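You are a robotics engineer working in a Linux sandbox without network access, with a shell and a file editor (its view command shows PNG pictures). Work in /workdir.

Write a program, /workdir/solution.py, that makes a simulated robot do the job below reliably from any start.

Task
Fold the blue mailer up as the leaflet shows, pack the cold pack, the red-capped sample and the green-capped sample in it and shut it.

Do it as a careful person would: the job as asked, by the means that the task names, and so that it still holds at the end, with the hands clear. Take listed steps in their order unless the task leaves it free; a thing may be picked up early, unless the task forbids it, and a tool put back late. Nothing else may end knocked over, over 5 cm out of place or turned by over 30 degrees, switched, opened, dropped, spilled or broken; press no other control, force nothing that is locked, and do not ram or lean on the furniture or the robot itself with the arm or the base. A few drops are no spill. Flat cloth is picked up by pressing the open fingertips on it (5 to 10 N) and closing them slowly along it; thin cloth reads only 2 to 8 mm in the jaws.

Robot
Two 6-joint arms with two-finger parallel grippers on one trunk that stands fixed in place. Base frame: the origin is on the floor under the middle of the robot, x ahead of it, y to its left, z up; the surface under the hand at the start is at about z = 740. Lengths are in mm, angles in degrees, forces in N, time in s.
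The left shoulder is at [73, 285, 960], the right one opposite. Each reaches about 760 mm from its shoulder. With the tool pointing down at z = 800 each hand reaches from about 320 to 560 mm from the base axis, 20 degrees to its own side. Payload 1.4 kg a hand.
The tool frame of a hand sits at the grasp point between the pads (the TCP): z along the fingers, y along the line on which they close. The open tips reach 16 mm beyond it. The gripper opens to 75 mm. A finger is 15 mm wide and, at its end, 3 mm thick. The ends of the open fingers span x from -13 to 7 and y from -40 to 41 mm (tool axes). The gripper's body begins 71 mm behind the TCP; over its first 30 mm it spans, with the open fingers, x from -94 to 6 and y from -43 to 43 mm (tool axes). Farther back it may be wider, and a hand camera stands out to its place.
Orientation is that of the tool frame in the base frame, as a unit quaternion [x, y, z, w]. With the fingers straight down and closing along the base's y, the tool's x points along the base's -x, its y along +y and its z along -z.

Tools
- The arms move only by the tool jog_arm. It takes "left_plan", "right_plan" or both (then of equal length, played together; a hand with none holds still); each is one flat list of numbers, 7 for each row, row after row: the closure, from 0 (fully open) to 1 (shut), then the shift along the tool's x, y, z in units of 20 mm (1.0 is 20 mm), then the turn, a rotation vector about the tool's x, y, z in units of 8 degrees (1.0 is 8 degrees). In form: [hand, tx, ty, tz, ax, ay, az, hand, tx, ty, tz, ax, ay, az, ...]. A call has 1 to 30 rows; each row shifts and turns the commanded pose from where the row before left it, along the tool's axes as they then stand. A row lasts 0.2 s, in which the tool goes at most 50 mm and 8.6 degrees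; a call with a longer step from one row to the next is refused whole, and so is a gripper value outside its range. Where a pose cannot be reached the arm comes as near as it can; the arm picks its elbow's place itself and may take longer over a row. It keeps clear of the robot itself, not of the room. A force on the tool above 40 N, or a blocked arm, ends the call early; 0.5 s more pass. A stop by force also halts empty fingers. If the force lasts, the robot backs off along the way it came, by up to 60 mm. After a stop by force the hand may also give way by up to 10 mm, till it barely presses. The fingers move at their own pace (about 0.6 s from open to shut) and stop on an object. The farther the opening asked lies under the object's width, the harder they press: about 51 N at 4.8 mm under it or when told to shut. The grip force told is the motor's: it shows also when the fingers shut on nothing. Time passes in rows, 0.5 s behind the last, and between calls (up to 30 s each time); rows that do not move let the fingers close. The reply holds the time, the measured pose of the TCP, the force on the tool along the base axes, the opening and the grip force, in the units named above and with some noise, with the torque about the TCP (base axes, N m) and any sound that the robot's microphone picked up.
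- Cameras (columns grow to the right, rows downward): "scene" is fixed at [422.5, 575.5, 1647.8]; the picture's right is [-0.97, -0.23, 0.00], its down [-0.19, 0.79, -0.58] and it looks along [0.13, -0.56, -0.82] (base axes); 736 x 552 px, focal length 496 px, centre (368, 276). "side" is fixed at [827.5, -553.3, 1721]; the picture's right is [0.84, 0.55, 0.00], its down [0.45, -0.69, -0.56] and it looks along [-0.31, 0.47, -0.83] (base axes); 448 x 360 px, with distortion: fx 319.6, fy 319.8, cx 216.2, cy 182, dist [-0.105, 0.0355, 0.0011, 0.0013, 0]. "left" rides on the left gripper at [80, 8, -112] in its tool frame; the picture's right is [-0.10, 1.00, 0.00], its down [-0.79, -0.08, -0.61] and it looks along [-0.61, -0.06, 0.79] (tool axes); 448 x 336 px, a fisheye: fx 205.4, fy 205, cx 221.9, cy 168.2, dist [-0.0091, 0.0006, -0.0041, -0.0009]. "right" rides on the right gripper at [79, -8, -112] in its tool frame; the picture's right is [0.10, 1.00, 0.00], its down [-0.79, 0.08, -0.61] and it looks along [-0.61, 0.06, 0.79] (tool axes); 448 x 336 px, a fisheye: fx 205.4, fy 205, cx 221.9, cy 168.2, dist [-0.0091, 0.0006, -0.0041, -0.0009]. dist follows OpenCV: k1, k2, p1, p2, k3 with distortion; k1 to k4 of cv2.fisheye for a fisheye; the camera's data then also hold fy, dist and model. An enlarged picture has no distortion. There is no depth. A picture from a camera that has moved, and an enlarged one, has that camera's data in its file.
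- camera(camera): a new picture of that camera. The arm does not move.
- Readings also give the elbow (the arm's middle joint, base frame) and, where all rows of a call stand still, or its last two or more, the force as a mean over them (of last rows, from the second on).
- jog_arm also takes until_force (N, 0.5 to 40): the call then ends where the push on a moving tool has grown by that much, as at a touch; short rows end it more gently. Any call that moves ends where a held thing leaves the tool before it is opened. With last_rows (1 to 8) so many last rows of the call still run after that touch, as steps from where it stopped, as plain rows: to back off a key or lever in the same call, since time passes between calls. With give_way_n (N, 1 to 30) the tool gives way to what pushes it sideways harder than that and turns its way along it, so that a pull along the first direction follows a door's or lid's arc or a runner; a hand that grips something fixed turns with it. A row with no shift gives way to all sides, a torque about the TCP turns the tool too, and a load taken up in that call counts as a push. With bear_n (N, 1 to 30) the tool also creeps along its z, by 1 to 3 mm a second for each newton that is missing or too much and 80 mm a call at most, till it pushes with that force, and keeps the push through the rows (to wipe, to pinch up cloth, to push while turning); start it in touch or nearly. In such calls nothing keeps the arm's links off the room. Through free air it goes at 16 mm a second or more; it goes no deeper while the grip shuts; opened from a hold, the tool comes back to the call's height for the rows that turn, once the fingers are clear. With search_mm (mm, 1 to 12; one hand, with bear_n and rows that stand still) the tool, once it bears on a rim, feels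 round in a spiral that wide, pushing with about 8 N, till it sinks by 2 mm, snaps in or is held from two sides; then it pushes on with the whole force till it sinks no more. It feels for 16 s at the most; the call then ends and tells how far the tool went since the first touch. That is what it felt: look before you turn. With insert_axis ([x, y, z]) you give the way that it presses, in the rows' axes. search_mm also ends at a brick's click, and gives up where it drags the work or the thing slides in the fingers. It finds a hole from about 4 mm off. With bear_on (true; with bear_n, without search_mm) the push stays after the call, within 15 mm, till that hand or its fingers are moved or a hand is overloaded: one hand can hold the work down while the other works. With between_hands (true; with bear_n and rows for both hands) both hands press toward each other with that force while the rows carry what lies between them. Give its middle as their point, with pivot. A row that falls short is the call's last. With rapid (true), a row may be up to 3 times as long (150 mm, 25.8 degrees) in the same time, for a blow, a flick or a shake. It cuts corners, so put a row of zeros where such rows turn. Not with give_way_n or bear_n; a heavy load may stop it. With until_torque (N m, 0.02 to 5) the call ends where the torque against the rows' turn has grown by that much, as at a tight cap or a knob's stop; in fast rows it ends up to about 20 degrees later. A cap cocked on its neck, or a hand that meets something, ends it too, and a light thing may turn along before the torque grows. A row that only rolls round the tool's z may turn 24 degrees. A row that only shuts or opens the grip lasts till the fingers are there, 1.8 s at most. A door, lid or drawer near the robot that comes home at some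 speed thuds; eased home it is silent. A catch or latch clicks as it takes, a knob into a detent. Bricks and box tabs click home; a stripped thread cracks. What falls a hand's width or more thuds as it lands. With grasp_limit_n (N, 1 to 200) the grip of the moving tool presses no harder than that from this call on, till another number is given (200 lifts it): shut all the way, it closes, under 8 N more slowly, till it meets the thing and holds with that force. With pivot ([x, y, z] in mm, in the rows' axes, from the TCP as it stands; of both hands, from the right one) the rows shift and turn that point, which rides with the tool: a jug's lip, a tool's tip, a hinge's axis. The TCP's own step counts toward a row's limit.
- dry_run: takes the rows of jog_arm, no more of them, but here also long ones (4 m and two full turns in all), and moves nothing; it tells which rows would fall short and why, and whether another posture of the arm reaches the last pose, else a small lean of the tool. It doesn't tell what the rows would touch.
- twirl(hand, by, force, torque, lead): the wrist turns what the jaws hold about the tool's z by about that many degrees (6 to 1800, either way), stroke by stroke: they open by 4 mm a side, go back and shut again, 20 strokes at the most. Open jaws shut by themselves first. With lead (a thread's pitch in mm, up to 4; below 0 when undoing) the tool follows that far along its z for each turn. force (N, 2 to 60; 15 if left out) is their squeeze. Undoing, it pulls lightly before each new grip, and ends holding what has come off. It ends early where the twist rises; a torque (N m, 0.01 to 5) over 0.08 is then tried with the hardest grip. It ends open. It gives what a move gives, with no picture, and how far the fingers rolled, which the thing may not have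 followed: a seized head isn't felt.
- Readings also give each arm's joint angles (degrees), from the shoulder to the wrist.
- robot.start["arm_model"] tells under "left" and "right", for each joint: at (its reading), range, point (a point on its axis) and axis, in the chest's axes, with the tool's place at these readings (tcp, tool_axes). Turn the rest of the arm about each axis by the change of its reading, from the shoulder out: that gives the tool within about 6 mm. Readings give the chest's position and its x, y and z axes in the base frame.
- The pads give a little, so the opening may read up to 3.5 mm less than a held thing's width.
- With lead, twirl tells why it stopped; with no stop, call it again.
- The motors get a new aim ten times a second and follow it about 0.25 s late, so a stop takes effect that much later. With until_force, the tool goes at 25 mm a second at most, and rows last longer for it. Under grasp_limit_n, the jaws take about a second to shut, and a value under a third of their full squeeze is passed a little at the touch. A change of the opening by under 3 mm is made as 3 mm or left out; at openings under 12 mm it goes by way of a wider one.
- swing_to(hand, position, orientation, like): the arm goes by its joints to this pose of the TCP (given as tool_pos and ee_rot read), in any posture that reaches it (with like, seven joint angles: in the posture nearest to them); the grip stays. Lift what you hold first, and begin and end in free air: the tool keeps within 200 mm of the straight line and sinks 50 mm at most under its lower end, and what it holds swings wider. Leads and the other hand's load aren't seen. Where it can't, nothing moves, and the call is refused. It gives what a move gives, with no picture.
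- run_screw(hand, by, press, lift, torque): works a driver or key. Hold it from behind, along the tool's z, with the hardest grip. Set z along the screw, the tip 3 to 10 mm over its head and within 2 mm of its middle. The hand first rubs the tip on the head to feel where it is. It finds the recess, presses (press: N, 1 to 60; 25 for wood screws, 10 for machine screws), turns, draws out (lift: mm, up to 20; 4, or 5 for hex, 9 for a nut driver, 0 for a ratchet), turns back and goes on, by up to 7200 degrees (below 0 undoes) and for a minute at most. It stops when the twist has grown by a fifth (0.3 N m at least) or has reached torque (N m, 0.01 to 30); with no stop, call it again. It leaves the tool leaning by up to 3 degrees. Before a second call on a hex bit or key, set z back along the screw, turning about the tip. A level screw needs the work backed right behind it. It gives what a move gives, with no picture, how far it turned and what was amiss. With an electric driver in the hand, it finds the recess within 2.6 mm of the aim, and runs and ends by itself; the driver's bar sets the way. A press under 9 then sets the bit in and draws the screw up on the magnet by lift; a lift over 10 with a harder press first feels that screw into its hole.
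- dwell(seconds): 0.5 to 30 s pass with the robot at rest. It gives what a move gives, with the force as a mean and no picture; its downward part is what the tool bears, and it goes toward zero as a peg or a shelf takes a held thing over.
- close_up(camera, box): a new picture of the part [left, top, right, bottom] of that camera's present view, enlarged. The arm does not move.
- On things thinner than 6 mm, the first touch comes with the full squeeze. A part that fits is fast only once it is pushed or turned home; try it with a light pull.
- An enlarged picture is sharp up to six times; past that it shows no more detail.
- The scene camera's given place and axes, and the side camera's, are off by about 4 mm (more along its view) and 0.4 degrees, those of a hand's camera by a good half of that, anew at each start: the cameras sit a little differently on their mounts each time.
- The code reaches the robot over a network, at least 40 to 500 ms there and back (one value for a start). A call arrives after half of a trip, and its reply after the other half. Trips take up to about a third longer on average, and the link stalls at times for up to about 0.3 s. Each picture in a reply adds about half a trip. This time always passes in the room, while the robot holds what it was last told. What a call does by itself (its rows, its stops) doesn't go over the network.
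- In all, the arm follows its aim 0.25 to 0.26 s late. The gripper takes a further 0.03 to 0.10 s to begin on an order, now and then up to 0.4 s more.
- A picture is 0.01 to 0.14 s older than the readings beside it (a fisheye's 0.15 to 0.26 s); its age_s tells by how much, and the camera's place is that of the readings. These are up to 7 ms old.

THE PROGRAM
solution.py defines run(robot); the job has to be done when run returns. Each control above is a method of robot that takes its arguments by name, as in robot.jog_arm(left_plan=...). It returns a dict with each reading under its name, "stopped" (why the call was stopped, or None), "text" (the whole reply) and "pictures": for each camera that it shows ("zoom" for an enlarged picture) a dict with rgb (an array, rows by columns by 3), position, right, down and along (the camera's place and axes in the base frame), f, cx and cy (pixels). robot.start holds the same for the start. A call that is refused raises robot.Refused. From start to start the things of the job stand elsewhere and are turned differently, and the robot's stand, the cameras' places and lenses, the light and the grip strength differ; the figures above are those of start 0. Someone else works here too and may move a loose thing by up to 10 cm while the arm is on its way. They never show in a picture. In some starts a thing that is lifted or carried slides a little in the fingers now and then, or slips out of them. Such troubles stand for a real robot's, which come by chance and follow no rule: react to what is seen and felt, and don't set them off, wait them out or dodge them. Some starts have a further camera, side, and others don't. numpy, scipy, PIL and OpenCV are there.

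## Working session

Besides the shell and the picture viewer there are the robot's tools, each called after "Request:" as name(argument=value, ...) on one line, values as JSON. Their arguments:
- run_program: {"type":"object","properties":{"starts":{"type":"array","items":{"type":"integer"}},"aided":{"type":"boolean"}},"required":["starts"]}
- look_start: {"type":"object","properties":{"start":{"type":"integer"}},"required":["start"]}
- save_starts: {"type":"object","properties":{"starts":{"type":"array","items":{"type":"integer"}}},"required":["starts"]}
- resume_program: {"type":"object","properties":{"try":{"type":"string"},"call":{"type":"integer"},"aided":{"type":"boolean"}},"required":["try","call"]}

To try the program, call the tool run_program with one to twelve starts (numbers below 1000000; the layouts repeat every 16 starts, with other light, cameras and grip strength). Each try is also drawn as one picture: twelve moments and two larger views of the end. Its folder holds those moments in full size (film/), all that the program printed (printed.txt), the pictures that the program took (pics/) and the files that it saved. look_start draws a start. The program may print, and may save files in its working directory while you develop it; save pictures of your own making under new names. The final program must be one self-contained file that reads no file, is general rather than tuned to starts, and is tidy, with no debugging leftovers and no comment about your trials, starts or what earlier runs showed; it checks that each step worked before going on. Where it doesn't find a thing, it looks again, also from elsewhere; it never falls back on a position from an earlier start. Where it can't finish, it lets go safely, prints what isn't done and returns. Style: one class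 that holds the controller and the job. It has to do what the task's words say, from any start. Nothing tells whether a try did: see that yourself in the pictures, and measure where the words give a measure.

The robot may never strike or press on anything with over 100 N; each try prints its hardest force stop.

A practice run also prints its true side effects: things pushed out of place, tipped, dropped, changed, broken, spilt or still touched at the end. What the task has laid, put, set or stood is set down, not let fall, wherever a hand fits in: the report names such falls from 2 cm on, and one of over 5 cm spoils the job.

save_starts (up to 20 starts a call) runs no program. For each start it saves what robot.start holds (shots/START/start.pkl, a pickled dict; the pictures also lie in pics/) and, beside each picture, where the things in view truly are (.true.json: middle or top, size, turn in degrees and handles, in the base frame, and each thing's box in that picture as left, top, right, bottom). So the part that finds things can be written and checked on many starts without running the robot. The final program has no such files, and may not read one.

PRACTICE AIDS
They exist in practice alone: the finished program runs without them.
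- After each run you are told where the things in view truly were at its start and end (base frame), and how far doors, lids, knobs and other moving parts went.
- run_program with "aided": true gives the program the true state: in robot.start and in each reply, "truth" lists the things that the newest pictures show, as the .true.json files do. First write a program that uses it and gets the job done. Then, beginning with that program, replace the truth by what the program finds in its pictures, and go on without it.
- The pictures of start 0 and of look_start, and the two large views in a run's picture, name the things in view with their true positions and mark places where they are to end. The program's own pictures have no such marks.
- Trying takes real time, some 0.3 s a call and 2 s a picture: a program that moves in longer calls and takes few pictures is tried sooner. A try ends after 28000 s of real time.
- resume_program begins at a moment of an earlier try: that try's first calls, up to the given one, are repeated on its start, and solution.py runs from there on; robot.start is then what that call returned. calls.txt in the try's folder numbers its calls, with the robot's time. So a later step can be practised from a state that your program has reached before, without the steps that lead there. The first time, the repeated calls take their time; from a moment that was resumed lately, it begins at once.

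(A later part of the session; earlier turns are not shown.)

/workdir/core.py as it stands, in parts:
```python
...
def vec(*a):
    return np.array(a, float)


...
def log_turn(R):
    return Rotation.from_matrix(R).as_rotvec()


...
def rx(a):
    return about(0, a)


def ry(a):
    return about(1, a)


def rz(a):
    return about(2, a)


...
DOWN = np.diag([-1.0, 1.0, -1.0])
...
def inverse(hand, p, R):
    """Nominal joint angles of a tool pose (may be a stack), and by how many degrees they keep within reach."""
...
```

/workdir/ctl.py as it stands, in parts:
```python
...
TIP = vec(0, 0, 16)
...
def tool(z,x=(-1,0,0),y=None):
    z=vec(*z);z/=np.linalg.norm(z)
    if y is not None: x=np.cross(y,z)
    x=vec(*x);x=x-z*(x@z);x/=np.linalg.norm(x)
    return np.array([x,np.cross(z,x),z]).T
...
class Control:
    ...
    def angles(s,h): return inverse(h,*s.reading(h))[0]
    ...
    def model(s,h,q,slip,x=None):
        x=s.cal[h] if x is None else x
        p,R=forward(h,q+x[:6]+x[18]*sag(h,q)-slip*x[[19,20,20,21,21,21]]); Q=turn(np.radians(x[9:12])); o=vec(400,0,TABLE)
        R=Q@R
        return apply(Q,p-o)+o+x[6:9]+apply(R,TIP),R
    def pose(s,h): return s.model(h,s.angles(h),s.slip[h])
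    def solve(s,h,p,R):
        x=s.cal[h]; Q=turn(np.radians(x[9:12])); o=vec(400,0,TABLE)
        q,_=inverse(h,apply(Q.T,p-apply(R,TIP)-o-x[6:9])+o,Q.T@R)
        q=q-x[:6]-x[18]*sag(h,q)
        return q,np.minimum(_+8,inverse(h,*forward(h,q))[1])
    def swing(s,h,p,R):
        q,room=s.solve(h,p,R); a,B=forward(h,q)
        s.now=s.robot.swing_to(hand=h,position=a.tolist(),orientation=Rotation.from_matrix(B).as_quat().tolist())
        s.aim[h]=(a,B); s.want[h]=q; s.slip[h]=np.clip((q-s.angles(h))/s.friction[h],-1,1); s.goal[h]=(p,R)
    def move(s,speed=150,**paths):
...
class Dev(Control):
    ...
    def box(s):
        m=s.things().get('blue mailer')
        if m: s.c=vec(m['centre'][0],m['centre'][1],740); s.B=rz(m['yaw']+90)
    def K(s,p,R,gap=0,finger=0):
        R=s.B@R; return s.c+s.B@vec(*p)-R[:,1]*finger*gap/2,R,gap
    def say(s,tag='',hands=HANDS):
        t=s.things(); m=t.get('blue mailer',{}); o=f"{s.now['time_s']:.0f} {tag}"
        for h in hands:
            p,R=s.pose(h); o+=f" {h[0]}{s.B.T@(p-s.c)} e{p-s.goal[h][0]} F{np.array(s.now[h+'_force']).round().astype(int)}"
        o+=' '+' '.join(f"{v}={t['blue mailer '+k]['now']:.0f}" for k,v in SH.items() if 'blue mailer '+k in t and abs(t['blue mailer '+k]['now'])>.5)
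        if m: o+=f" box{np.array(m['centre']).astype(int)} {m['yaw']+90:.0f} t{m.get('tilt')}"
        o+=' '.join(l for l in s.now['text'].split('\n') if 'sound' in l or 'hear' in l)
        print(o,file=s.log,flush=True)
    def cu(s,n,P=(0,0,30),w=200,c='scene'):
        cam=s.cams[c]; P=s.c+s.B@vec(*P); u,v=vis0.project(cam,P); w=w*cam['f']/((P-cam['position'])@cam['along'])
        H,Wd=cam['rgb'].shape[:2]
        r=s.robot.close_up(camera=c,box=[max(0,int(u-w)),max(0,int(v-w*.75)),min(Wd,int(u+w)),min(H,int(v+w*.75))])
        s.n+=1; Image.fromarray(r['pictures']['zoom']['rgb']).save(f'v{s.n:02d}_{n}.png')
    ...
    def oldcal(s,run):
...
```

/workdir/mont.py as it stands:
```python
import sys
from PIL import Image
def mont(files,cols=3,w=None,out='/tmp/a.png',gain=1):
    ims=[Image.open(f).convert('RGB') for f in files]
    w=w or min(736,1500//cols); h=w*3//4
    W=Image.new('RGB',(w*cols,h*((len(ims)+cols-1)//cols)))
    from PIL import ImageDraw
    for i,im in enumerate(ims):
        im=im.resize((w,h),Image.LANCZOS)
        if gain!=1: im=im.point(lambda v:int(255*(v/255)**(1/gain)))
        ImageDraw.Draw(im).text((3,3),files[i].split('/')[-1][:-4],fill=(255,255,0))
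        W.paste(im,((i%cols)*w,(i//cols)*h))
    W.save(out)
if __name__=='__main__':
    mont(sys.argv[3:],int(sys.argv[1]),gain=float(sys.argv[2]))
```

```bash
cd /workdir; R=$(ls -d runs/0*_start*/ | tail -1); tail -n +3 ${R}log.txt; python3 mont.py 4 1.6 ${R}v*.png
```

```text
6  l[-100.6   61.8    1.1] e[-3.6  1.8 13.1] F[-4  8 24] r[ -99.1 -167.1   27.6] e[-2.1 -2.1 -2.4] F[1 0 2]  box[399  61 742] 0 t0
10 push r[ -98.1 -118.    10.4] e[ -1.1 -13.5  -3.7] F[-5 -6  5]  box[399  61 742] 0 t0
11 4 r[ -97.9 -117.3   11.4] e[ -0.9 -12.9  -5.7] F[ 2 -3 -3] rfe=1 box[399  61 742] 0 t0
12 7 r[ -97.8 -117.3   13.7] e[ -0.8 -13.2  -6.4] F[ 1 -3 -2] rfe=3 box[399  61 742] 0 t0
14 10 r[ -97.9 -117.4   16.5] e[ -0.9 -13.7  -6.6] F[ 2 -2 -3] rfe=6 box[399  61 742] 0 t0
15 13 r[ -98.  -117.1   18.9] e[ -1.  -14.   -7.2] F[ 0 -3 -2] rfe=8 box[399  61 742] 0 t0
16 16 r[ -98.6 -108.8   24.9] e[-1.6 -6.6 -4.2] F[-2 -2 -2]  box[399  61 742] 0 t0
17 20 r[ -95.9 -106.2   29.4] e[ 1.1 -5.3 -3.7] F[ 1 -1 -1]  box[399  61 742] 0 t0
19 25 r[ -93.9 -102.9   35.5] e[ 3.1 -4.1 -2.6] F[ 1  1 -3]  box[399  61 742] 0 t0
20 30 r[ -94.4 -100.9   40.6] e[ 2.6 -4.9 -2.5] F[ 0 -1 -2]  box[399  61 742] 0 t0
22 under r[ -97.6 -110.    31.9] e[-0.6 -2.4 -1.2] F[0 0 3]  box[399  61 742] 0 t0
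23 125 r[-97.8 -93.8  36.3] e[-0.8 -1.2 -1.8] F[-2 -2  1]  box[399  61 742] 0 t0
24 back r[ -98.  -109.1   31.3] e[-1.  -1.6 -1.8] F[ 3  0 -2]  box[399  61 742] 0 t0
26 110 r[-97.5 -78.2  36.6] e[-0.5 -0.7 -1.5] F[-4 -4  2]  box[399  61 742] 0 t0
28 back r[ -97.9 -108.8   32.4] e[-0.9 -1.2 -0.7] F[ 3  2 -1]  box[399  61 742] 0 t0
30 95 r[-96.3 -62.9  38.3] e[ 0.7 -0.4  0.2] F[-6 -3  1]  box[399  61 742] 0 t0
32 back r[-97.9 -98.   32.6] e[-0.9 -0.4 -0.5] F[ 3  2 -2]  box[399  61 742] 0 t0
34 80 r[-98.  -48.   36.3] e[-1.  -0.4 -1.8] F[-4 -4  1]  box[399  61 742] 0 t0
36 back r[-98.2 -83.6  31.7] e[-1.2 -1.  -1.4] F[ 2  2 -2]  box[399  61 742] 0 t0
38 70 r[-97.5 -38.   38.1] e[-0.5 -0.5  0. ] F[-2 -2  2]  box[399  60 742] 0 t0
40 back r[-97.6 -73.8  33.3] e[-0.6 -1.2  0.2] F[-1  1 -1]  box[399  60 742] 0 t0
60 dwell r[-97.3 -74.5  33.5] e[-0.3 -1.9  0.4] F[ 1  1 -1]  box[399  60 742] 0 t0
```

View /tmp/a.png

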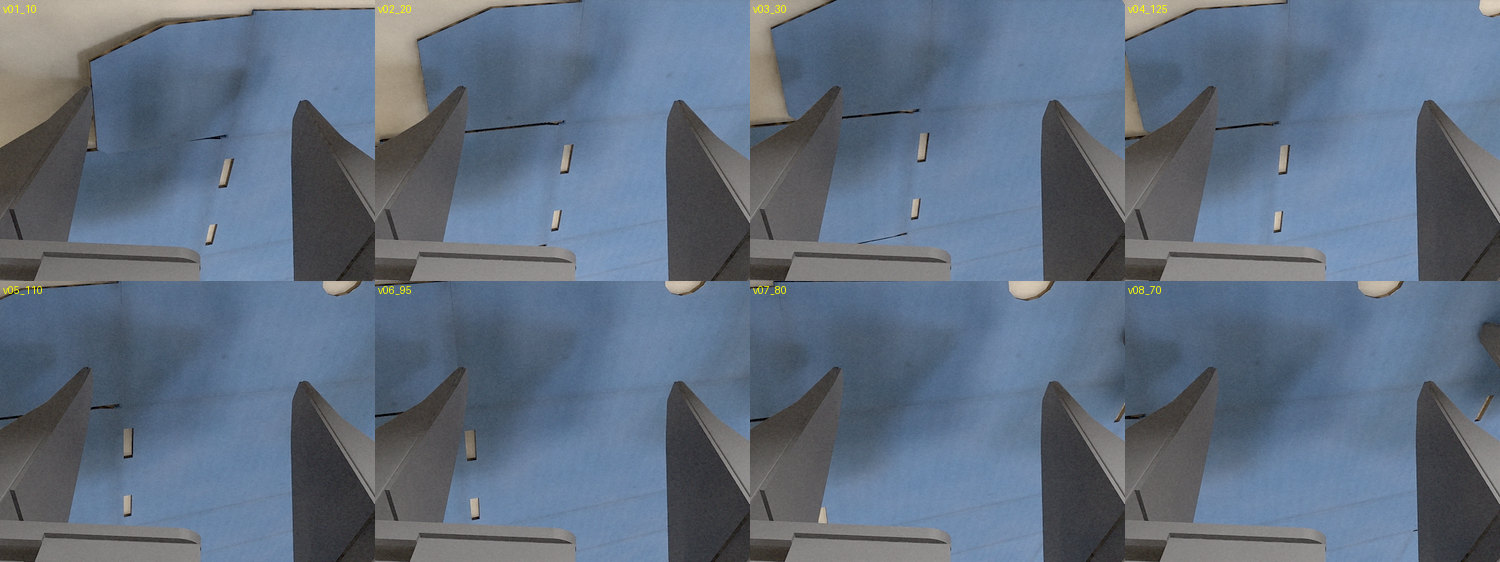

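```bash
cd /workdir; cat > solution.py <<'E'
import sys; sys.path.insert(0,'/workdir')
from ctl import *
def run(robot):
    d=Dev(robot); d.oldcal('005_start6'); K=d.K
    Rl=tool((.1,-.3,-1)); 
    d.swing('left',*K((20,0,100),Rl)[:2])
    d.move(left=[K((20,0,20),Rl)])
    d.move(30,left=[K((20,0,-2),Rl)]); d.say()
    d.move(30,left=[K((-30,0,-2),Rl)]); d.say('drag')
    d.move(60,left=[K((-28,0,30),Rl)]); d.say(); d.box()
    d.move(60,left=[K((20,50,30),Rl),K((20,50,-10),Rl)]); d.say()
    H=['right']
    R=ry(-28)@rz(90)@DOWN; k=lambda x,z:K((x,-55,z),R,0)
    d.swing('right',*k(-165,120)[:2])
    d.move(right=[k(-165,20),k(-155,-18)]); d.say('',H)
    d.move(30,right=[k(-123,-18)]); d.say('',H); d.cu('under',(-100,-40,20),150,'side')
    def at(a,r=50): a=np.radians(a); return k(-61.5-r*np.cos(a)-3*np.sin(a),1.5+r*np.sin(a)-3*np.cos(a))
    d.move(30,right=[at(0,60)]); d.say(0,H)
    for a in(15,30,45,60,75,90,105,120,135):
        d.move(40,right=[at(a-15),at(a-7),at(a)]); d.say(a,H)
        if a in(45,90,135): d.cu(f'a{a}',(-70,-20,30),150,'side')
        d.move(40,right=[at(max(-5,a-15)),at(max(-5,a-30)),at(max(-5,a-45)),at(max(-5,a-60))]); d.say('back',H)
    d.now=robot.dwell(seconds=5); d.say('dwell',H)
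    d.now=robot.dwell(seconds=25); d.say('dwell',H)
E
```

```text
(no output)
```

Request:
run_program(starts=[6], aided=true)

```text
start 6: the program ran to its end; ended at 87 s after 34 calls; force stops 0; side effects: lab box is still touched; picture: runs/010_start6/film.png
truly, at the start (base frame, mm): blue mailer middle [399.0, 61.0, 741.0], turned -90.0 degrees; cold pack middle [406.0, 515.0, 748.0], turned 102.0 degrees; blue mailer inside top [403.0, 61.0, 743.0], turned -90.0 degrees; red-capped sample middle [334.0, -288.0, 748.0], turned -31.0 degrees; green-capped sample middle [502.0, -273.0, 748.0], turned -165.0 degrees; blue mailer left front ear middle [302.0, 184.0, 741.0], turned to -0.0 degrees (shut 90.0, open 0.0); blue mailer right front ear middle [302.0, -62.0, 741.0], turned to -0.0 degrees (shut 90.0, open 0.0); blue mailer front wall middle [301.0, 61.0, 741.0], turned to 0.0 degrees (shut 90.0, open 0.0); blue mailer left outer wall middle [399.0, 196.0, 741.0], turned to 0.0 degrees (shut 90.0, open 0.0); blue mailer left wall top middle [399.0, 236.0, 741.0], turned to 0.0 degrees (shut 90.0, open 0.0); blue mailer right outer wall middle [399.0, -74.0, 741.0], turned to 0.0 degrees (shut 90.0, open 0.0); blue mailer right wall top middle [399.0, -114.0, 741.0], turned to 0.0 degrees (shut 90.0, open 0.0); blue mailer left inner wall middle [399.0, 275.0, 741.0], turned to 0.0 degrees (shut 90.0, open 0.0); blue mailer right inner wall middle [399.0, -153.0, 741.0], turned to 0.0 degrees (shut 90.0, open 0.0); blue mailer left back ear middle [496.0, 184.0, 741.0], turned to 0.0 degrees (shut 90.0, open 0.0); blue mailer back wall middle [497.0, 61.0, 741.0], turned to -0.0 degrees (shut 90.0, open 0.0)
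truly, at the end (base frame, mm): blue mailer middle [387.0, 58.0, 741.0], turned -90.0 degrees; cold pack middle [406.0, 515.0, 748.0], turned 102.0 degrees; blue mailer inside top [391.0, 58.0, 743.0], turned -90.0 degrees; red-capped sample middle [334.0, -288.0, 748.0], turned -31.0 degrees; green-capped sample middle [502.0, -273.0, 748.0], turned -165.0 degrees; blue mailer left outer wall middle [386.0, 193.0, 741.0], turned to 0.0 degrees (shut 90.0, open 0.0); blue mailer back wall middle [485.0, 58.0, 741.0], turned to 0.0 degrees (shut 90.0, open 0.0); blue mailer left back ear middle [483.0, 181.0, 741.0], turned to 0.0 degrees (shut 90.0, open 0.0); blue mailer left wall top middle [386.0, 233.0, 742.0], turned to -0.0 degrees (shut 90.0, open 0.0); blue mailer front wall middle [289.0, 57.0, 741.0], turned to 0.0 degrees (shut 90.0, open 0.0); blue mailer left front ear middle [289.0, 180.0, 742.0], turned to 0.0 degrees (shut 90.0, open 0.0); blue mailer left inner wall middle [385.0, 272.0, 742.0], turned to -0.0 degrees (shut 90.0, open 0.0); blue mailer lid middle [581.0, 59.0, 742.0], turned to -0.0 degrees (shut 90.0, open 0.0); blue mailer left lid wing middle [581.0, 173.0, 741.0], turned to 0.0 degrees (shut 90.0, open 0.0); blue mailer right outer wall middle [388.0, -77.0, 741.0], turned to 0.0 degrees (shut 90.0, open 0.0); blue mailer right back ear middle [484.0, -64.0, 742.0], turned to 0.0 degrees (shut 90.0, open 0.0)
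truly, parts that move: blue mailer left front ear turns from 90 (shut) to 0 (open) degrees: -0 at the start, -0 to -0 on the way, 0 at the end; blue mailer right front ear turns from 90 (shut) to 0 (open) degrees: -0 at the start, -0 to -0 on the way, 0 at the end; blue mailer front wall turns from 90 (shut) to 0 (open) degrees: 0 at the start, 0 to 0 on the way, 0 at the end; blue mailer left outer wall turns from 90 (shut) to 0 (open) degrees: 0 at the start, 0 to 0 on the way, 0 at the end; blue mailer left wall top turns from 90 (shut) to 0 (open) degrees: 0 at the start, 0 to 0 on the way, -0 at the end; blue mailer right outer wall turns from 90 (shut) to 0 (open) degrees: 0 at the start, 0 to 0 on the way, 0 at the end; blue mailer right wall top turns from 90 (shut) to 0 (open) degrees: 0 at the start, 0 to 0 on the way, -0 at the end; blue mailer left inner wall turns from 90 (shut) to 0 (open) degrees: 0 at the start, 0 to 0 on the way, -0 at the end
```

```bash
cd /workdir; R=$(ls -d runs/0*_start*/ | tail -1); tail -n +3 ${R}log.txt; python3 mont.py 4 1.6 ${R}v*.png
```

```text
4  l[18.6  0.2  2.9] e[-1.4  0.2  4.9] F[0 1 4] r[-139.2 -148.2  249.3] e[-0.  -0.1 -0. ] F[0 0 0]  box[399  61 741] 0 t0
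7 drag l[-22.7  -3.2   3.3] e[ 7.3 -3.2  5.3] F[ 4 -1 -1] r[-139.2 -148.2  249.3] e[-0.  -0.1 -0. ] F[ 0  0 -1]  box[387  58 741] 0 t0
8  l[-27.5   0.4  31.4] e[0.5 0.4 1.4] F[ 0  0 -2] r[-139.2 -148.2  249.3] e[-0.  -0.1 -0. ] F[0 0 0]  box[387  58 741] 0 t0
10  l[18.9 50.1  1.9] e[-1.1  0.1 11.9] F[-3  2  9] r[-127.2 -145.2  249.3] e[-0.  -0.1 -0. ] F[-1  0 -1]  box[387  58 741] 0 t0
12  r[-167.5  -54.2  115.3] e[-12.5   0.8 133.3] F[ 1 -3  2]  box[387  58 741] 0 t0
14  r[-135.8  -56.4  115.2] e[-12.8  -1.4 133.2] F[-2 -4  1]  box[387  58 741] 0 t0
16 0 r[-131.   -51.6  132.6] e[ -9.5   3.4 134.1] F[-1  1 -3]  box[387  58 741] 0 t0
17 15 r[-119.7  -51.3  144.8] e[ -9.1   3.7 133.2] F[ 0  1 -3]  box[387  58 741] 0 t0
19 back r[-122.1  -57.   127.8] e[-11.1  -2.  133.6] F[0 1 1]  box[387  58 741] 0 t0
21 30 r[-116.8  -50.2  157.2] e[-10.5   4.8 133.3] F[ 0  2 -2]  box[387  58 741] 0 t0
22 back r[-124.1  -55.8  128.7] e[-13.1  -0.8 134.5] F[1 0 2]  box[387  58 741] 0 t0
24 45 r[-109.2  -49.7  168.8] e[-10.2   5.3 134. ] F[ 0 -1 -3]  box[387  58 741] 0 t0
27 back r[-123.8  -57.2  129.8] e[-12.7  -2.2 135.6] F[ 0 -1  2]  box[387  58 741] 0 t0
29 60 r[-98.2 -49.2 179.3] e[ -9.1   5.8 136. ] F[-2 -1 -3]  box[387  58 741] 0 t0
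31 back r[-124.   -56.   133.4] e[-12.5  -1.  134.9] F[0 0 1]  box[387  58 741] 0 t0
34 75 r[-88.5 -51.7 183.9] e[-11.1   3.3 134.9] F[ 0 -1 -2]  box[387  58 741] 0 t0
36 back r[-122.8  -55.8  145.8] e[-12.3  -0.8 134.2] F[1 3 2]  box[387  58 741] 0 t0
38 90 r[-76.3 -55.8 185.5] e[-11.8  -0.8 134. ] F[-3 -6 -2]  box[387  58 741] 0 t0
41 back r[-120.   -57.2  154.7] e[-13.7  -2.2 130.8] F[0 0 1]  box[387  58 741] 0 t0
44 105 r[-63.9 -54.1 184.6] e[-12.4   0.9 134. ] F[-3 -5 -2]  box[387  58 741] 0 t0
46 back r[-112.1  -56.8  163.7] e[-13.1  -1.8 129. ] F[1 1 1]  box[387  58 741] 0 t0
48 120 r[-50.7 -53.5 181.7] e[-11.6   1.5 135.4] F[-2 -3  0]  box[387  58 741] 0 t0
50 back r[-101.3  -52.9  177.7] e[-12.2   2.1 134.4] F[1 2 0]  box[387  58 741] 0 t0
53 135 r[-39.5 -54.3 173.9] e[-11.2   0.7 134.9] F[0 2 0]  box[387  58 741] 0 t0
56 back r[-88.  -50.5 184.5] e[-10.7   4.5 135.5] F[2 4 1]  box[387  58 741] 0 t0
61 dwell r[-88.3 -50.6 184.5] e[-11.    4.4 135.5] F[2 2 0]  box[387  58 741] 0 t0
87 dwell r[-88.8 -51.  184.8] e[-11.5   4.  135.8] F[2 2 0]  box[387  58 741] 0 t0
```

View /tmp/a.png

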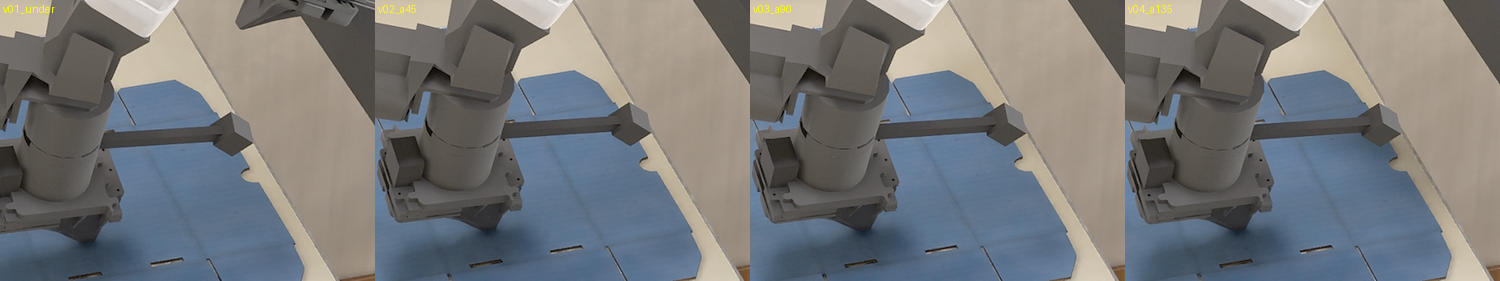

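```bash
cd /workdir; cat > solution.py <<'E'
import sys; sys.path.insert(0,'/workdir')
from ctl import *
def run(robot):
    d=Dev(robot); d.oldcal('005_start6'); K=d.K
    def dry(h,p,R):
        a,B=d.aim[h]; return robot.dry_run(**{h+'_plan':[1,*map(float,B.T@(p-R@TIP-a)/20),*map(float,np.degrees(log_turn(B.T@R))/8)]})['text']
    d.swing('left',vec(330,330,900),DOWN)
    for tilt in(0,15,28,45):
      for yaw in(90,0,-90):
        R=ry(-tilt)@rz(yaw)@DOWN
        if d.solve('right',vec(380,0,900),R)[1]<1: continue
        d.swing('right',vec(380,0,900),R)
        for x in(170,220,270,320):
            print(tilt,yaw,x,int(d.solve('right',vec(x,0,730),R)[1]),dry('right',vec(x,0,730),R)[:170],file=d.log)
    d.swing('right',vec(330,-330,900),DOWN)
    Rl=tool((.1,-.3,-1)); 
    d.swing('left',*K((20,0,100),Rl)[:2])
    for z in(-8,-16):
        d.box()
        d.move(left=[K((20,0,20),Rl)])
        d.move(30,left=[K((20,0,z),Rl)]); d.say('',['left'])
        for x in(0,-20,-30): d.move(30,left=[K((x,0,z),Rl)]); d.say('drag',['left'])
        d.move(60,left=[K((-20,0,30),Rl)]); d.say('',['left'])
E
```

```text
(no output)
```

Request:
run_program(starts=[6], aided=true)

```text
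start 6: the program ran to its end; ended at 37 s after 55 calls; force stops 0; side effects: none; picture: runs/011_start6/film.png
truly, at the start (base frame, mm): blue mailer middle [399.0, 61.0, 741.0], turned -90.0 degrees; cold pack middle [406.0, 515.0, 748.0], turned 102.0 degrees; blue mailer inside top [403.0, 61.0, 743.0], turned -90.0 degrees; red-capped sample middle [334.0, -288.0, 748.0], turned -31.0 degrees; green-capped sample middle [502.0, -273.0, 748.0], turned -165.0 degrees; blue mailer left front ear middle [302.0, 184.0, 741.0], turned to -0.0 degrees (shut 90.0, open 0.0); blue mailer right front ear middle [302.0, -62.0, 741.0], turned to -0.0 degrees (shut 90.0, open 0.0); blue mailer front wall middle [301.0, 61.0, 741.0], turned to 0.0 degrees (shut 90.0, open 0.0); blue mailer left outer wall middle [399.0, 196.0, 741.0], turned to 0.0 degrees (shut 90.0, open 0.0); blue mailer left wall top middle [399.0, 236.0, 741.0], turned to 0.0 degrees (shut 90.0, open 0.0); blue mailer right outer wall middle [399.0, -74.0, 741.0], turned to 0.0 degrees (shut 90.0, open 0.0); blue mailer right wall top middle [399.0, -114.0, 741.0], turned to 0.0 degrees (shut 90.0, open 0.0); blue mailer left inner wall middle [399.0, 275.0, 741.0], turned to 0.0 degrees (shut 90.0, open 0.0); blue mailer right inner wall middle [399.0, -153.0, 741.0], turned to 0.0 degrees (shut 90.0, open 0.0); blue mailer left back ear middle [496.0, 184.0, 741.0], turned to 0.0 degrees (shut 90.0, open 0.0); blue mailer back wall middle [497.0, 61.0, 741.0], turned to -0.0 degrees (shut 90.0, open 0.0)
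truly, at the end (base frame, mm): blue mailer middle [361.0, 50.0, 742.0], turned -89.0 degrees; cold pack middle [406.0, 515.0, 748.0], turned 102.0 degrees; blue mailer inside top [365.0, 50.0, 743.0], turned -89.0 degrees; red-capped sample middle [334.0, -288.0, 748.0], turned -31.0 degrees; green-capped sample middle [502.0, -273.0, 748.0], turned -165.0 degrees; blue mailer front wall middle [263.0, 49.0, 742.0], turned to 0.0 degrees (shut 90.0, open 0.0); blue mailer back wall middle [459.0, 51.0, 742.0], turned to -0.0 degrees (shut 90.0, open 0.0); blue mailer left outer wall middle [360.0, 185.0, 742.0], turned to -0.0 degrees (shut 90.0, open 0.0); blue mailer left front ear middle [263.0, 171.0, 742.0], turned to 0.0 degrees (shut 90.0, open 0.0); blue mailer left back ear middle [456.0, 173.0, 742.0], turned to 0.0 degrees (shut 90.0, open 0.0); blue mailer right outer wall middle [362.0, -85.0, 742.0], turned to 0.0 degrees (shut 90.0, open 0.0); blue mailer left wall top middle [359.0, 225.0, 742.0], turned to 0.0 degrees (shut 90.0, open 0.0); blue mailer right front ear middle [265.0, -74.0, 742.0], turned to 0.0 degrees (shut 90.0, open 0.0); blue mailer right back ear middle [459.0, -72.0, 742.0], turned to 0.0 degrees (shut 90.0, open 0.0); blue mailer right wall top middle [362.0, -125.0, 742.0], turned to 0.0 degrees (shut 90.0, open 0.0); blue mailer lid middle [555.0, 51.0, 742.0], turned to -0.0 degrees (shut 90.0, open 0.0)
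truly, parts that move: blue mailer left front ear turns from 90 (shut) to 0 (open) degrees: -0 at the start, -0 to -0 on the way, 0 at the end; blue mailer right front ear turns from 90 (shut) to 0 (open) degrees: -0 at the start, -0 to -0 on the way, 0 at the end; blue mailer front wall turns from 90 (shut) to 0 (open) degrees: 0 at the start, 0 to 0 on the way, 0 at the end; blue mailer left outer wall turns from 90 (shut) to 0 (open) degrees: 0 at the start, 0 to 0 on the way, -0 at the end; blue mailer left wall top turns from 90 (shut) to 0 (open) degrees: 0 at the start, 0 to 0 on the way, 0 at the end; blue mailer right outer wall turns from 90 (shut) to 0 (open) degrees: 0 at the start, 0 to 0.1 on the way, 0 at the end; blue mailer right wall top turns from 90 (shut) to 0 (open) degrees: 0 at the start, 0 to 0 on the way, 0 at the end; blue mailer left inner wall turns from 90 (shut) to 0 (open) degrees: 0 at the start, 0 to 0 on the way, 0 at the end
```

```bash
cd /workdir; R=$(ls -d runs/0*_start*/ | tail -1); tail -n +3 ${R}log.txt | sed 's/right hand would fall short: row 1 (row 1://'
```

```text
0 90 170 55  the arm would meet the robot's body; short by 73.0 mm and 1.0 degrees; no clear posture reaches the last pose from here)
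0 90 220 52  the arm would meet the robot's body; short by 10.0 mm and 0.0 degrees; no clear posture reaches the last pose from here; it doe
0 90 270 49 every row is in reach
0 90 320 44 every row is in reach
0 0 170 55  the arm would meet the robot's body; short by 14.0 mm and 0.0 degrees; no clear posture reaches the last pose from here; it doe
0 0 220 55  the arm would meet the robot's body; short by 12.0 mm and 0.0 degrees; no clear posture reaches the last pose from here; it doe
0 0 270 50 every row is in reach
0 0 320 44 every row is in reach
15 90 170 58  the arm would meet the robot's body; short by 96.0 mm and 1.0 degrees; no clear posture reaches the last pose from here)
15 90 220 61  the arm would meet the robot's body; short by 38.0 mm and 1.0 degrees; no clear posture reaches the last pose from here; it doe
15 90 270 62 every row is in reach
15 90 320 60 every row is in reach
15 0 170 48  the arm would meet the robot's body; short by 55.0 mm and 1.0 degrees; no clear posture reaches the last pose from here; it doe
15 0 220 54  the arm would meet the robot's body; short by 47.0 mm and 1.0 degrees; no clear posture reaches the last pose from here; it doe
15 0 270 61  the arm would meet the robot's body; short by 34.0 mm and 1.0 degrees; no clear posture reaches the last pose from here; it doe
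15 0 320 61 every row is in reach
28 90 170 56  the arm would meet the robot's body; short by 112.0 mm and 1.0 degrees; no clear posture reaches the last pose from here)
28 90 220 57  the arm would meet the robot's body; short by 56.0 mm and 1.0 degrees; no clear posture reaches the last pose from here)
28 90 270 60 every row is in reach
28 90 320 65 every row is in reach
28 0 170 42  the arm would meet the robot's body; short by 99.0 mm and 1.0 degrees; no clear posture reaches the last pose from here)
28 0 220 47  the arm would meet the robot's body; short by 85.0 mm and 2.0 degrees; no clear posture reaches the last pose from here)
28 0 270 52  the arm would meet the robot's body; short by 67.0 mm and 2.0 degrees; no clear posture reaches the last pose from here; it doe
28 0 320 59 every row is in reach
45 90 170 46  the arm would meet the robot's body; short by 124.0 mm and 1.0 degrees; no clear posture reaches the last pose from here)
45 90 220 46  the arm would meet the robot's body; short by 77.0 mm and 2.0 degrees; no clear posture reaches the last pose from here)
45 90 270 48  the arm would meet the robot's body; short by 43.0 mm and 1.0 degrees; no clear posture reaches the last pose from here; it doe
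45 90 320 50  the arm would meet the robot's body; short by 8.0 mm and 0.0 degrees; no clear posture reaches the last pose from here; it does
45 0 170 32  the arm would meet the robot's body; short by 167.0 mm and 2.0 degrees; no clear posture reaches the last pose from here)
45 0 220 42  the arm would meet the robot's body; short by 141.0 mm and 3.0 degrees; no clear posture reaches the last pose from here)
45 0 270 44  the arm would meet the robot's body; short by 113.0 mm and 2.0 degrees; no clear posture reaches the last pose from here)
45 0 320 48  the arm would meet the robot's body; short by 42.0 mm and 1.0 degrees; another posture of the arm reaches the last pose)
23  l[19.1 -0.1  1.9] e[-0.9 -0.1  9.9] F[-2  2  7]  box[399  61 741] 0 t0
24 drag l[16.  -2.6  2.9] e[16.  -2.6 10.9] F[4 2 2]  box[398  60 741] 0 t0
26 drag l[-3.  -6.   3.4] e[17.  -6.  11.4] F[5 0 0]  box[386  56 741] 0 t0
27 drag l[-12.5  -6.5   3. ] e[17.5 -6.5 11. ] F[ 5 -1  1]  box[381  56 741] 0 t0
28  l[-20.2   0.2  29.4] e[-0.2  0.2 -0.6] F[-3  0  0]  box[379  57 742] 0 t0
31  l[18.5 -1.6  1.2] e[-1.5 -1.6 17.2] F[-4  5 11]  box[379  56 741] 0 t0
33 drag l[18.  -2.1  2.1] e[18.  -2.1 18.1] F[4 2 6]  box[379  56 741] 0 t0
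34 drag l[ 9.1 -8.8  2.7] e[29.1 -8.8 18.7] F[4 0 4]  box[372  50 741] 1 t0
35 drag l[  1.6 -12.    2.8] e[ 31.6 -12.   18.8] F[8 0 4]  box[367  47 741] 1 t0
37  l[-18.2   1.   31. ] e[1.8 1.  1. ] F[ 0 -1 -2]  box[361  50 742] 1 t0
```

```bash
cd /workdir
cat > solution.py <<'E'
import sys; sys.path.insert(0,'/workdir')
from ctl import *
def run(robot):
    d=Dev(robot); d.oldcal('005_start6'); K=d.K; log=[]
    d.swing('right',vec(330,-330,900),DOWN)
    for P,R in((vec(330,400,740),DOWN),(vec(480,380,740),ry(-30)@rz(60)@DOWN),(vec(300,390,740),rx(-25)@rz(-60)@DOWN)):
        d.swing('left',P+(0,0,100),R); d.move(left=[(P+(0,0,20),R,0)]); d.move(30,left=[(P,R,0)])
        q0=d.solve('left',P,R)[0]
        J=np.array([(d.model('left',q0+e*.01,0*q0)[0]-d.model('left',q0,0*q0)[0])/np.radians(.01) for e in np.eye(6)])/1000
        for F in((0,0,6),(0,0,14),(5,0,14),(-5,0,14),(0,5,14),(0,-5,14),(0,0,22),(8,0,22),(-8,0,22),(0,8,22),(0,-8,22),(0,0,14),(0,0,5)):
            dq=-np.degrees(J@vec(*F)/vec(80,80,80,15,12,12))
            p,Q=d.model('left',q0+dq,0*q0); d.move(60,left=[(p,Q,0)]); d.now=robot.dwell(seconds=.6)
            log.append((F,J,d.angles('left'),inverse('left',*d.aim['left'])[0],d.slip['left'],d.now['left_force'],d.now['left_ft_torque'],d.pose('left')[0]-P))
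        d.move(left=[(P,R,0),(P+(0,0,80),R,0)])
    d.swing('left',vec(330,330,900),DOWN)
    def dry(h,p,R):
        a,B=d.aim[h]; return robot.dry_run(**{h+'_plan':[1,*map(float,B.T@(p-R@TIP-a)/20),*map(float,np.degrees(log_turn(B.T@R))/8)]})['text']
    keep=[]
    import re
    for y,z,tilt,yaw in [(y,z,t,w) for y in(0,-150) for z in(745,800) for t,w in((0,90),(20,90),(45,90),(0,0),(30,0),(60,90))]:
        R=ry(-tilt)@rz(yaw)@DOWN
        d.swing('right',vec(430,y,860),R); d.move(right=[(vec(430,y,z+30),R,0)])
        t=dry('right',vec(130,y,z+30),R); m=re.search(r'short by ([\d.]+)',t)
        if m: keep.append((R,vec(130+float(m[1]),y,z+30),t))
        d.move(right=[(vec(430,y,860),R,0)])
    pickle.dump((log,keep,d.cal),open('log.pkl','wb'))
E
```

```text
(no output)
```

Request:
run_program(starts=[6], aided=true)

```text
start 6: the program crashed; ended at 69 s after 49 calls; force stops 0; side effects: none; picture: runs/012_start6/film.png
truly, at the start (base frame, mm): blue mailer middle [399.0, 61.0, 741.0], turned -90.0 degrees; cold pack middle [406.0, 515.0, 748.0], turned 102.0 degrees; blue mailer inside top [403.0, 61.0, 743.0], turned -90.0 degrees; red-capped sample middle [334.0, -288.0, 748.0], turned -31.0 degrees; green-capped sample middle [502.0, -273.0, 748.0], turned -165.0 degrees; blue mailer left front ear middle [302.0, 184.0, 741.0], turned to -0.0 degrees (shut 90.0, open 0.0); blue mailer right front ear middle [302.0, -62.0, 741.0], turned to -0.0 degrees (shut 90.0, open 0.0); blue mailer front wall middle [301.0, 61.0, 741.0], turned to 0.0 degrees (shut 90.0, open 0.0); blue mailer left outer wall middle [399.0, 196.0, 741.0], turned to 0.0 degrees (shut 90.0, open 0.0); blue mailer left wall top middle [399.0, 236.0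, 741.0], turned to 0.0 degrees (shut 90.0, open 0.0); blue mailer right outer wall middle [399.0, -74.0, 741.0], turned to 0.0 degrees (shut 90.0, open 0.0); blue mailer right wall top middle [399.0, -114.0, 741.0], turned to 0.0 degrees (shut 90.0, open 0.0); blue mailer left inner wall middle [399.0, 275.0, 741.0], turned to 0.0 degrees (shut 90.0, open 0.0); blue mailer right inner wall middle [399.0, -153.0, 741.0], turned to 0.0 degrees (shut 90.0, open 0.0); blue mailer left back ear middle [496.0, 184.0, 741.0], turned to 0.0 degrees (shut 90.0, open 0.0); blue mailer back wall middle [497.0, 61.0, 741.0], turned to -0.0 degrees (shut 90.0, open 0.0)
truly, at the end (base frame, mm): blue mailer middle [399.0, 61.0, 741.0], turned -90.0 degrees; cold pack middle [406.0, 515.0, 748.0], turned 102.0 degrees; blue mailer inside top [403.0, 61.0, 743.0], turned -90.0 degrees; red-capped sample middle [334.0, -288.0, 748.0], turned -31.0 degrees; green-capped sample middle [502.0, -273.0, 748.0], turned -165.0 degrees; blue mailer left inner wall middle [399.0, 275.0, 741.0], turned to 0.0 degrees (shut 90.0, open 0.0); blue mailer left wall top middle [399.0, 236.0, 741.0], turned to 0.0 degrees (shut 90.0, open 0.0); blue mailer left back ear middle [496.0, 184.0, 741.0], turned to 0.0 degrees (shut 90.0, open 0.0); blue mailer left outer wall middle [399.0, 196.0, 741.0], turned to 0.0 degrees (shut 90.0, open 0.0); blue mailer left lid wing middle [593.0, 176.0, 741.0], turned to 0.0 degrees (shut 90.0, open 0.0); blue mailer left front ear middle [302.0, 184.0, 741.0], turned to -0.0 degrees (shut 90.0, open 0.0); blue mailer right inner wall middle [399.0, -153.0, 741.0], turned to 0.0 degrees (shut 90.0, open 0.0); blue mailer right wall top middle [399.0, -114.0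, 741.0], turned to 0.0 degrees (shut 90.0, open 0.0); blue mailer back wall middle [497.0, 61.0, 741.0], turned to -0.0 degrees (shut 90.0, open 0.0); blue mailer right outer wall middle [399.0, -74.0, 741.0], turned to 0.0 degrees (shut 90.0, open 0.0); blue mailer right front ear middle [302.0, -62.0, 741.0], turned to -0.0 degrees (shut 90.0, open 0.0)
truly, parts that move: blue mailer left front ear turns from 90 (shut) to 0 (open) degrees: -0 at the start, -0 to -0 on the way, -0 at the end; blue mailer right front ear turns from 90 (shut) to 0 (open) degrees: -0 at the start, -0 to -0 on the way, -0 at the end; blue mailer front wall turns from 90 (shut) to 0 (open) degrees: 0 at the start, 0 to 0 on the way, 0 at the end; blue mailer left outer wall turns from 90 (shut) to 0 (open) degrees: 0 at the start, 0 to 0 on the way, 0 at the end; blue mailer left wall top turns from 90 (shut) to 0 (open) degrees: 0 at the start, 0 to 0 on the way, 0 at the end; blue mailer right outer wall turns from 90 (shut) to 0 (open) degrees: 0 at the start, 0 to 0 on the way, 0 at the end; blue mailer right wall top turns from 90 (shut) to 0 (open) degrees: 0 at the start, 0 to 0 on the way, 0 at the end; blue mailer left inner wall turns from 90 (shut) to 0 (open) degrees: 0 at the start, 0 to 0 on the way, 0 at the end
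Traceback (most recent call last):
  File "solution.py", line 12, in run
    p,Q=d.model('left',q0+dq,0*q0); d.move(60,left=[(p,Q,0)]); d.now=robot.dwell(seconds=.6)
                                    ~~~~~~^^^^^^^^^^^^^^^^^^^
  File "/workdir/ctl.py", line 77, in move
    raise Trouble('stopped: '+str(s.now['stopped']))
ctl.Trouble: stopped: stopped in row 5 (left hand): the arm was blocked (hand on something outside); the commanded pose is now the measured one
```

```bash
cd /workdir; ls; wc -l *.py
```

```text
__pycache__
core.py
ctl.py
fing.py
fitfk.py
geo0.py
id1.py
id2.py
id3.py
id4.py
kin.py
lib0.py
mont.py
pics
rect.py
runs
shots
solution.py
start0
t1.py
t2.py
vis0.py
   88 core.py
  126 ctl.py
   26 fing.py
   15 fitfk.py
   16 geo0.py
   21 id1.py
   10 id2.py
   14 id3.py
   36 id4.py
   36 kin.py
   62 lib0.py
   15 mont.py
   21 rect.py
   26 solution.py
    7 t1.py
   19 t2.py
   55 vis0.py
  593 total
```

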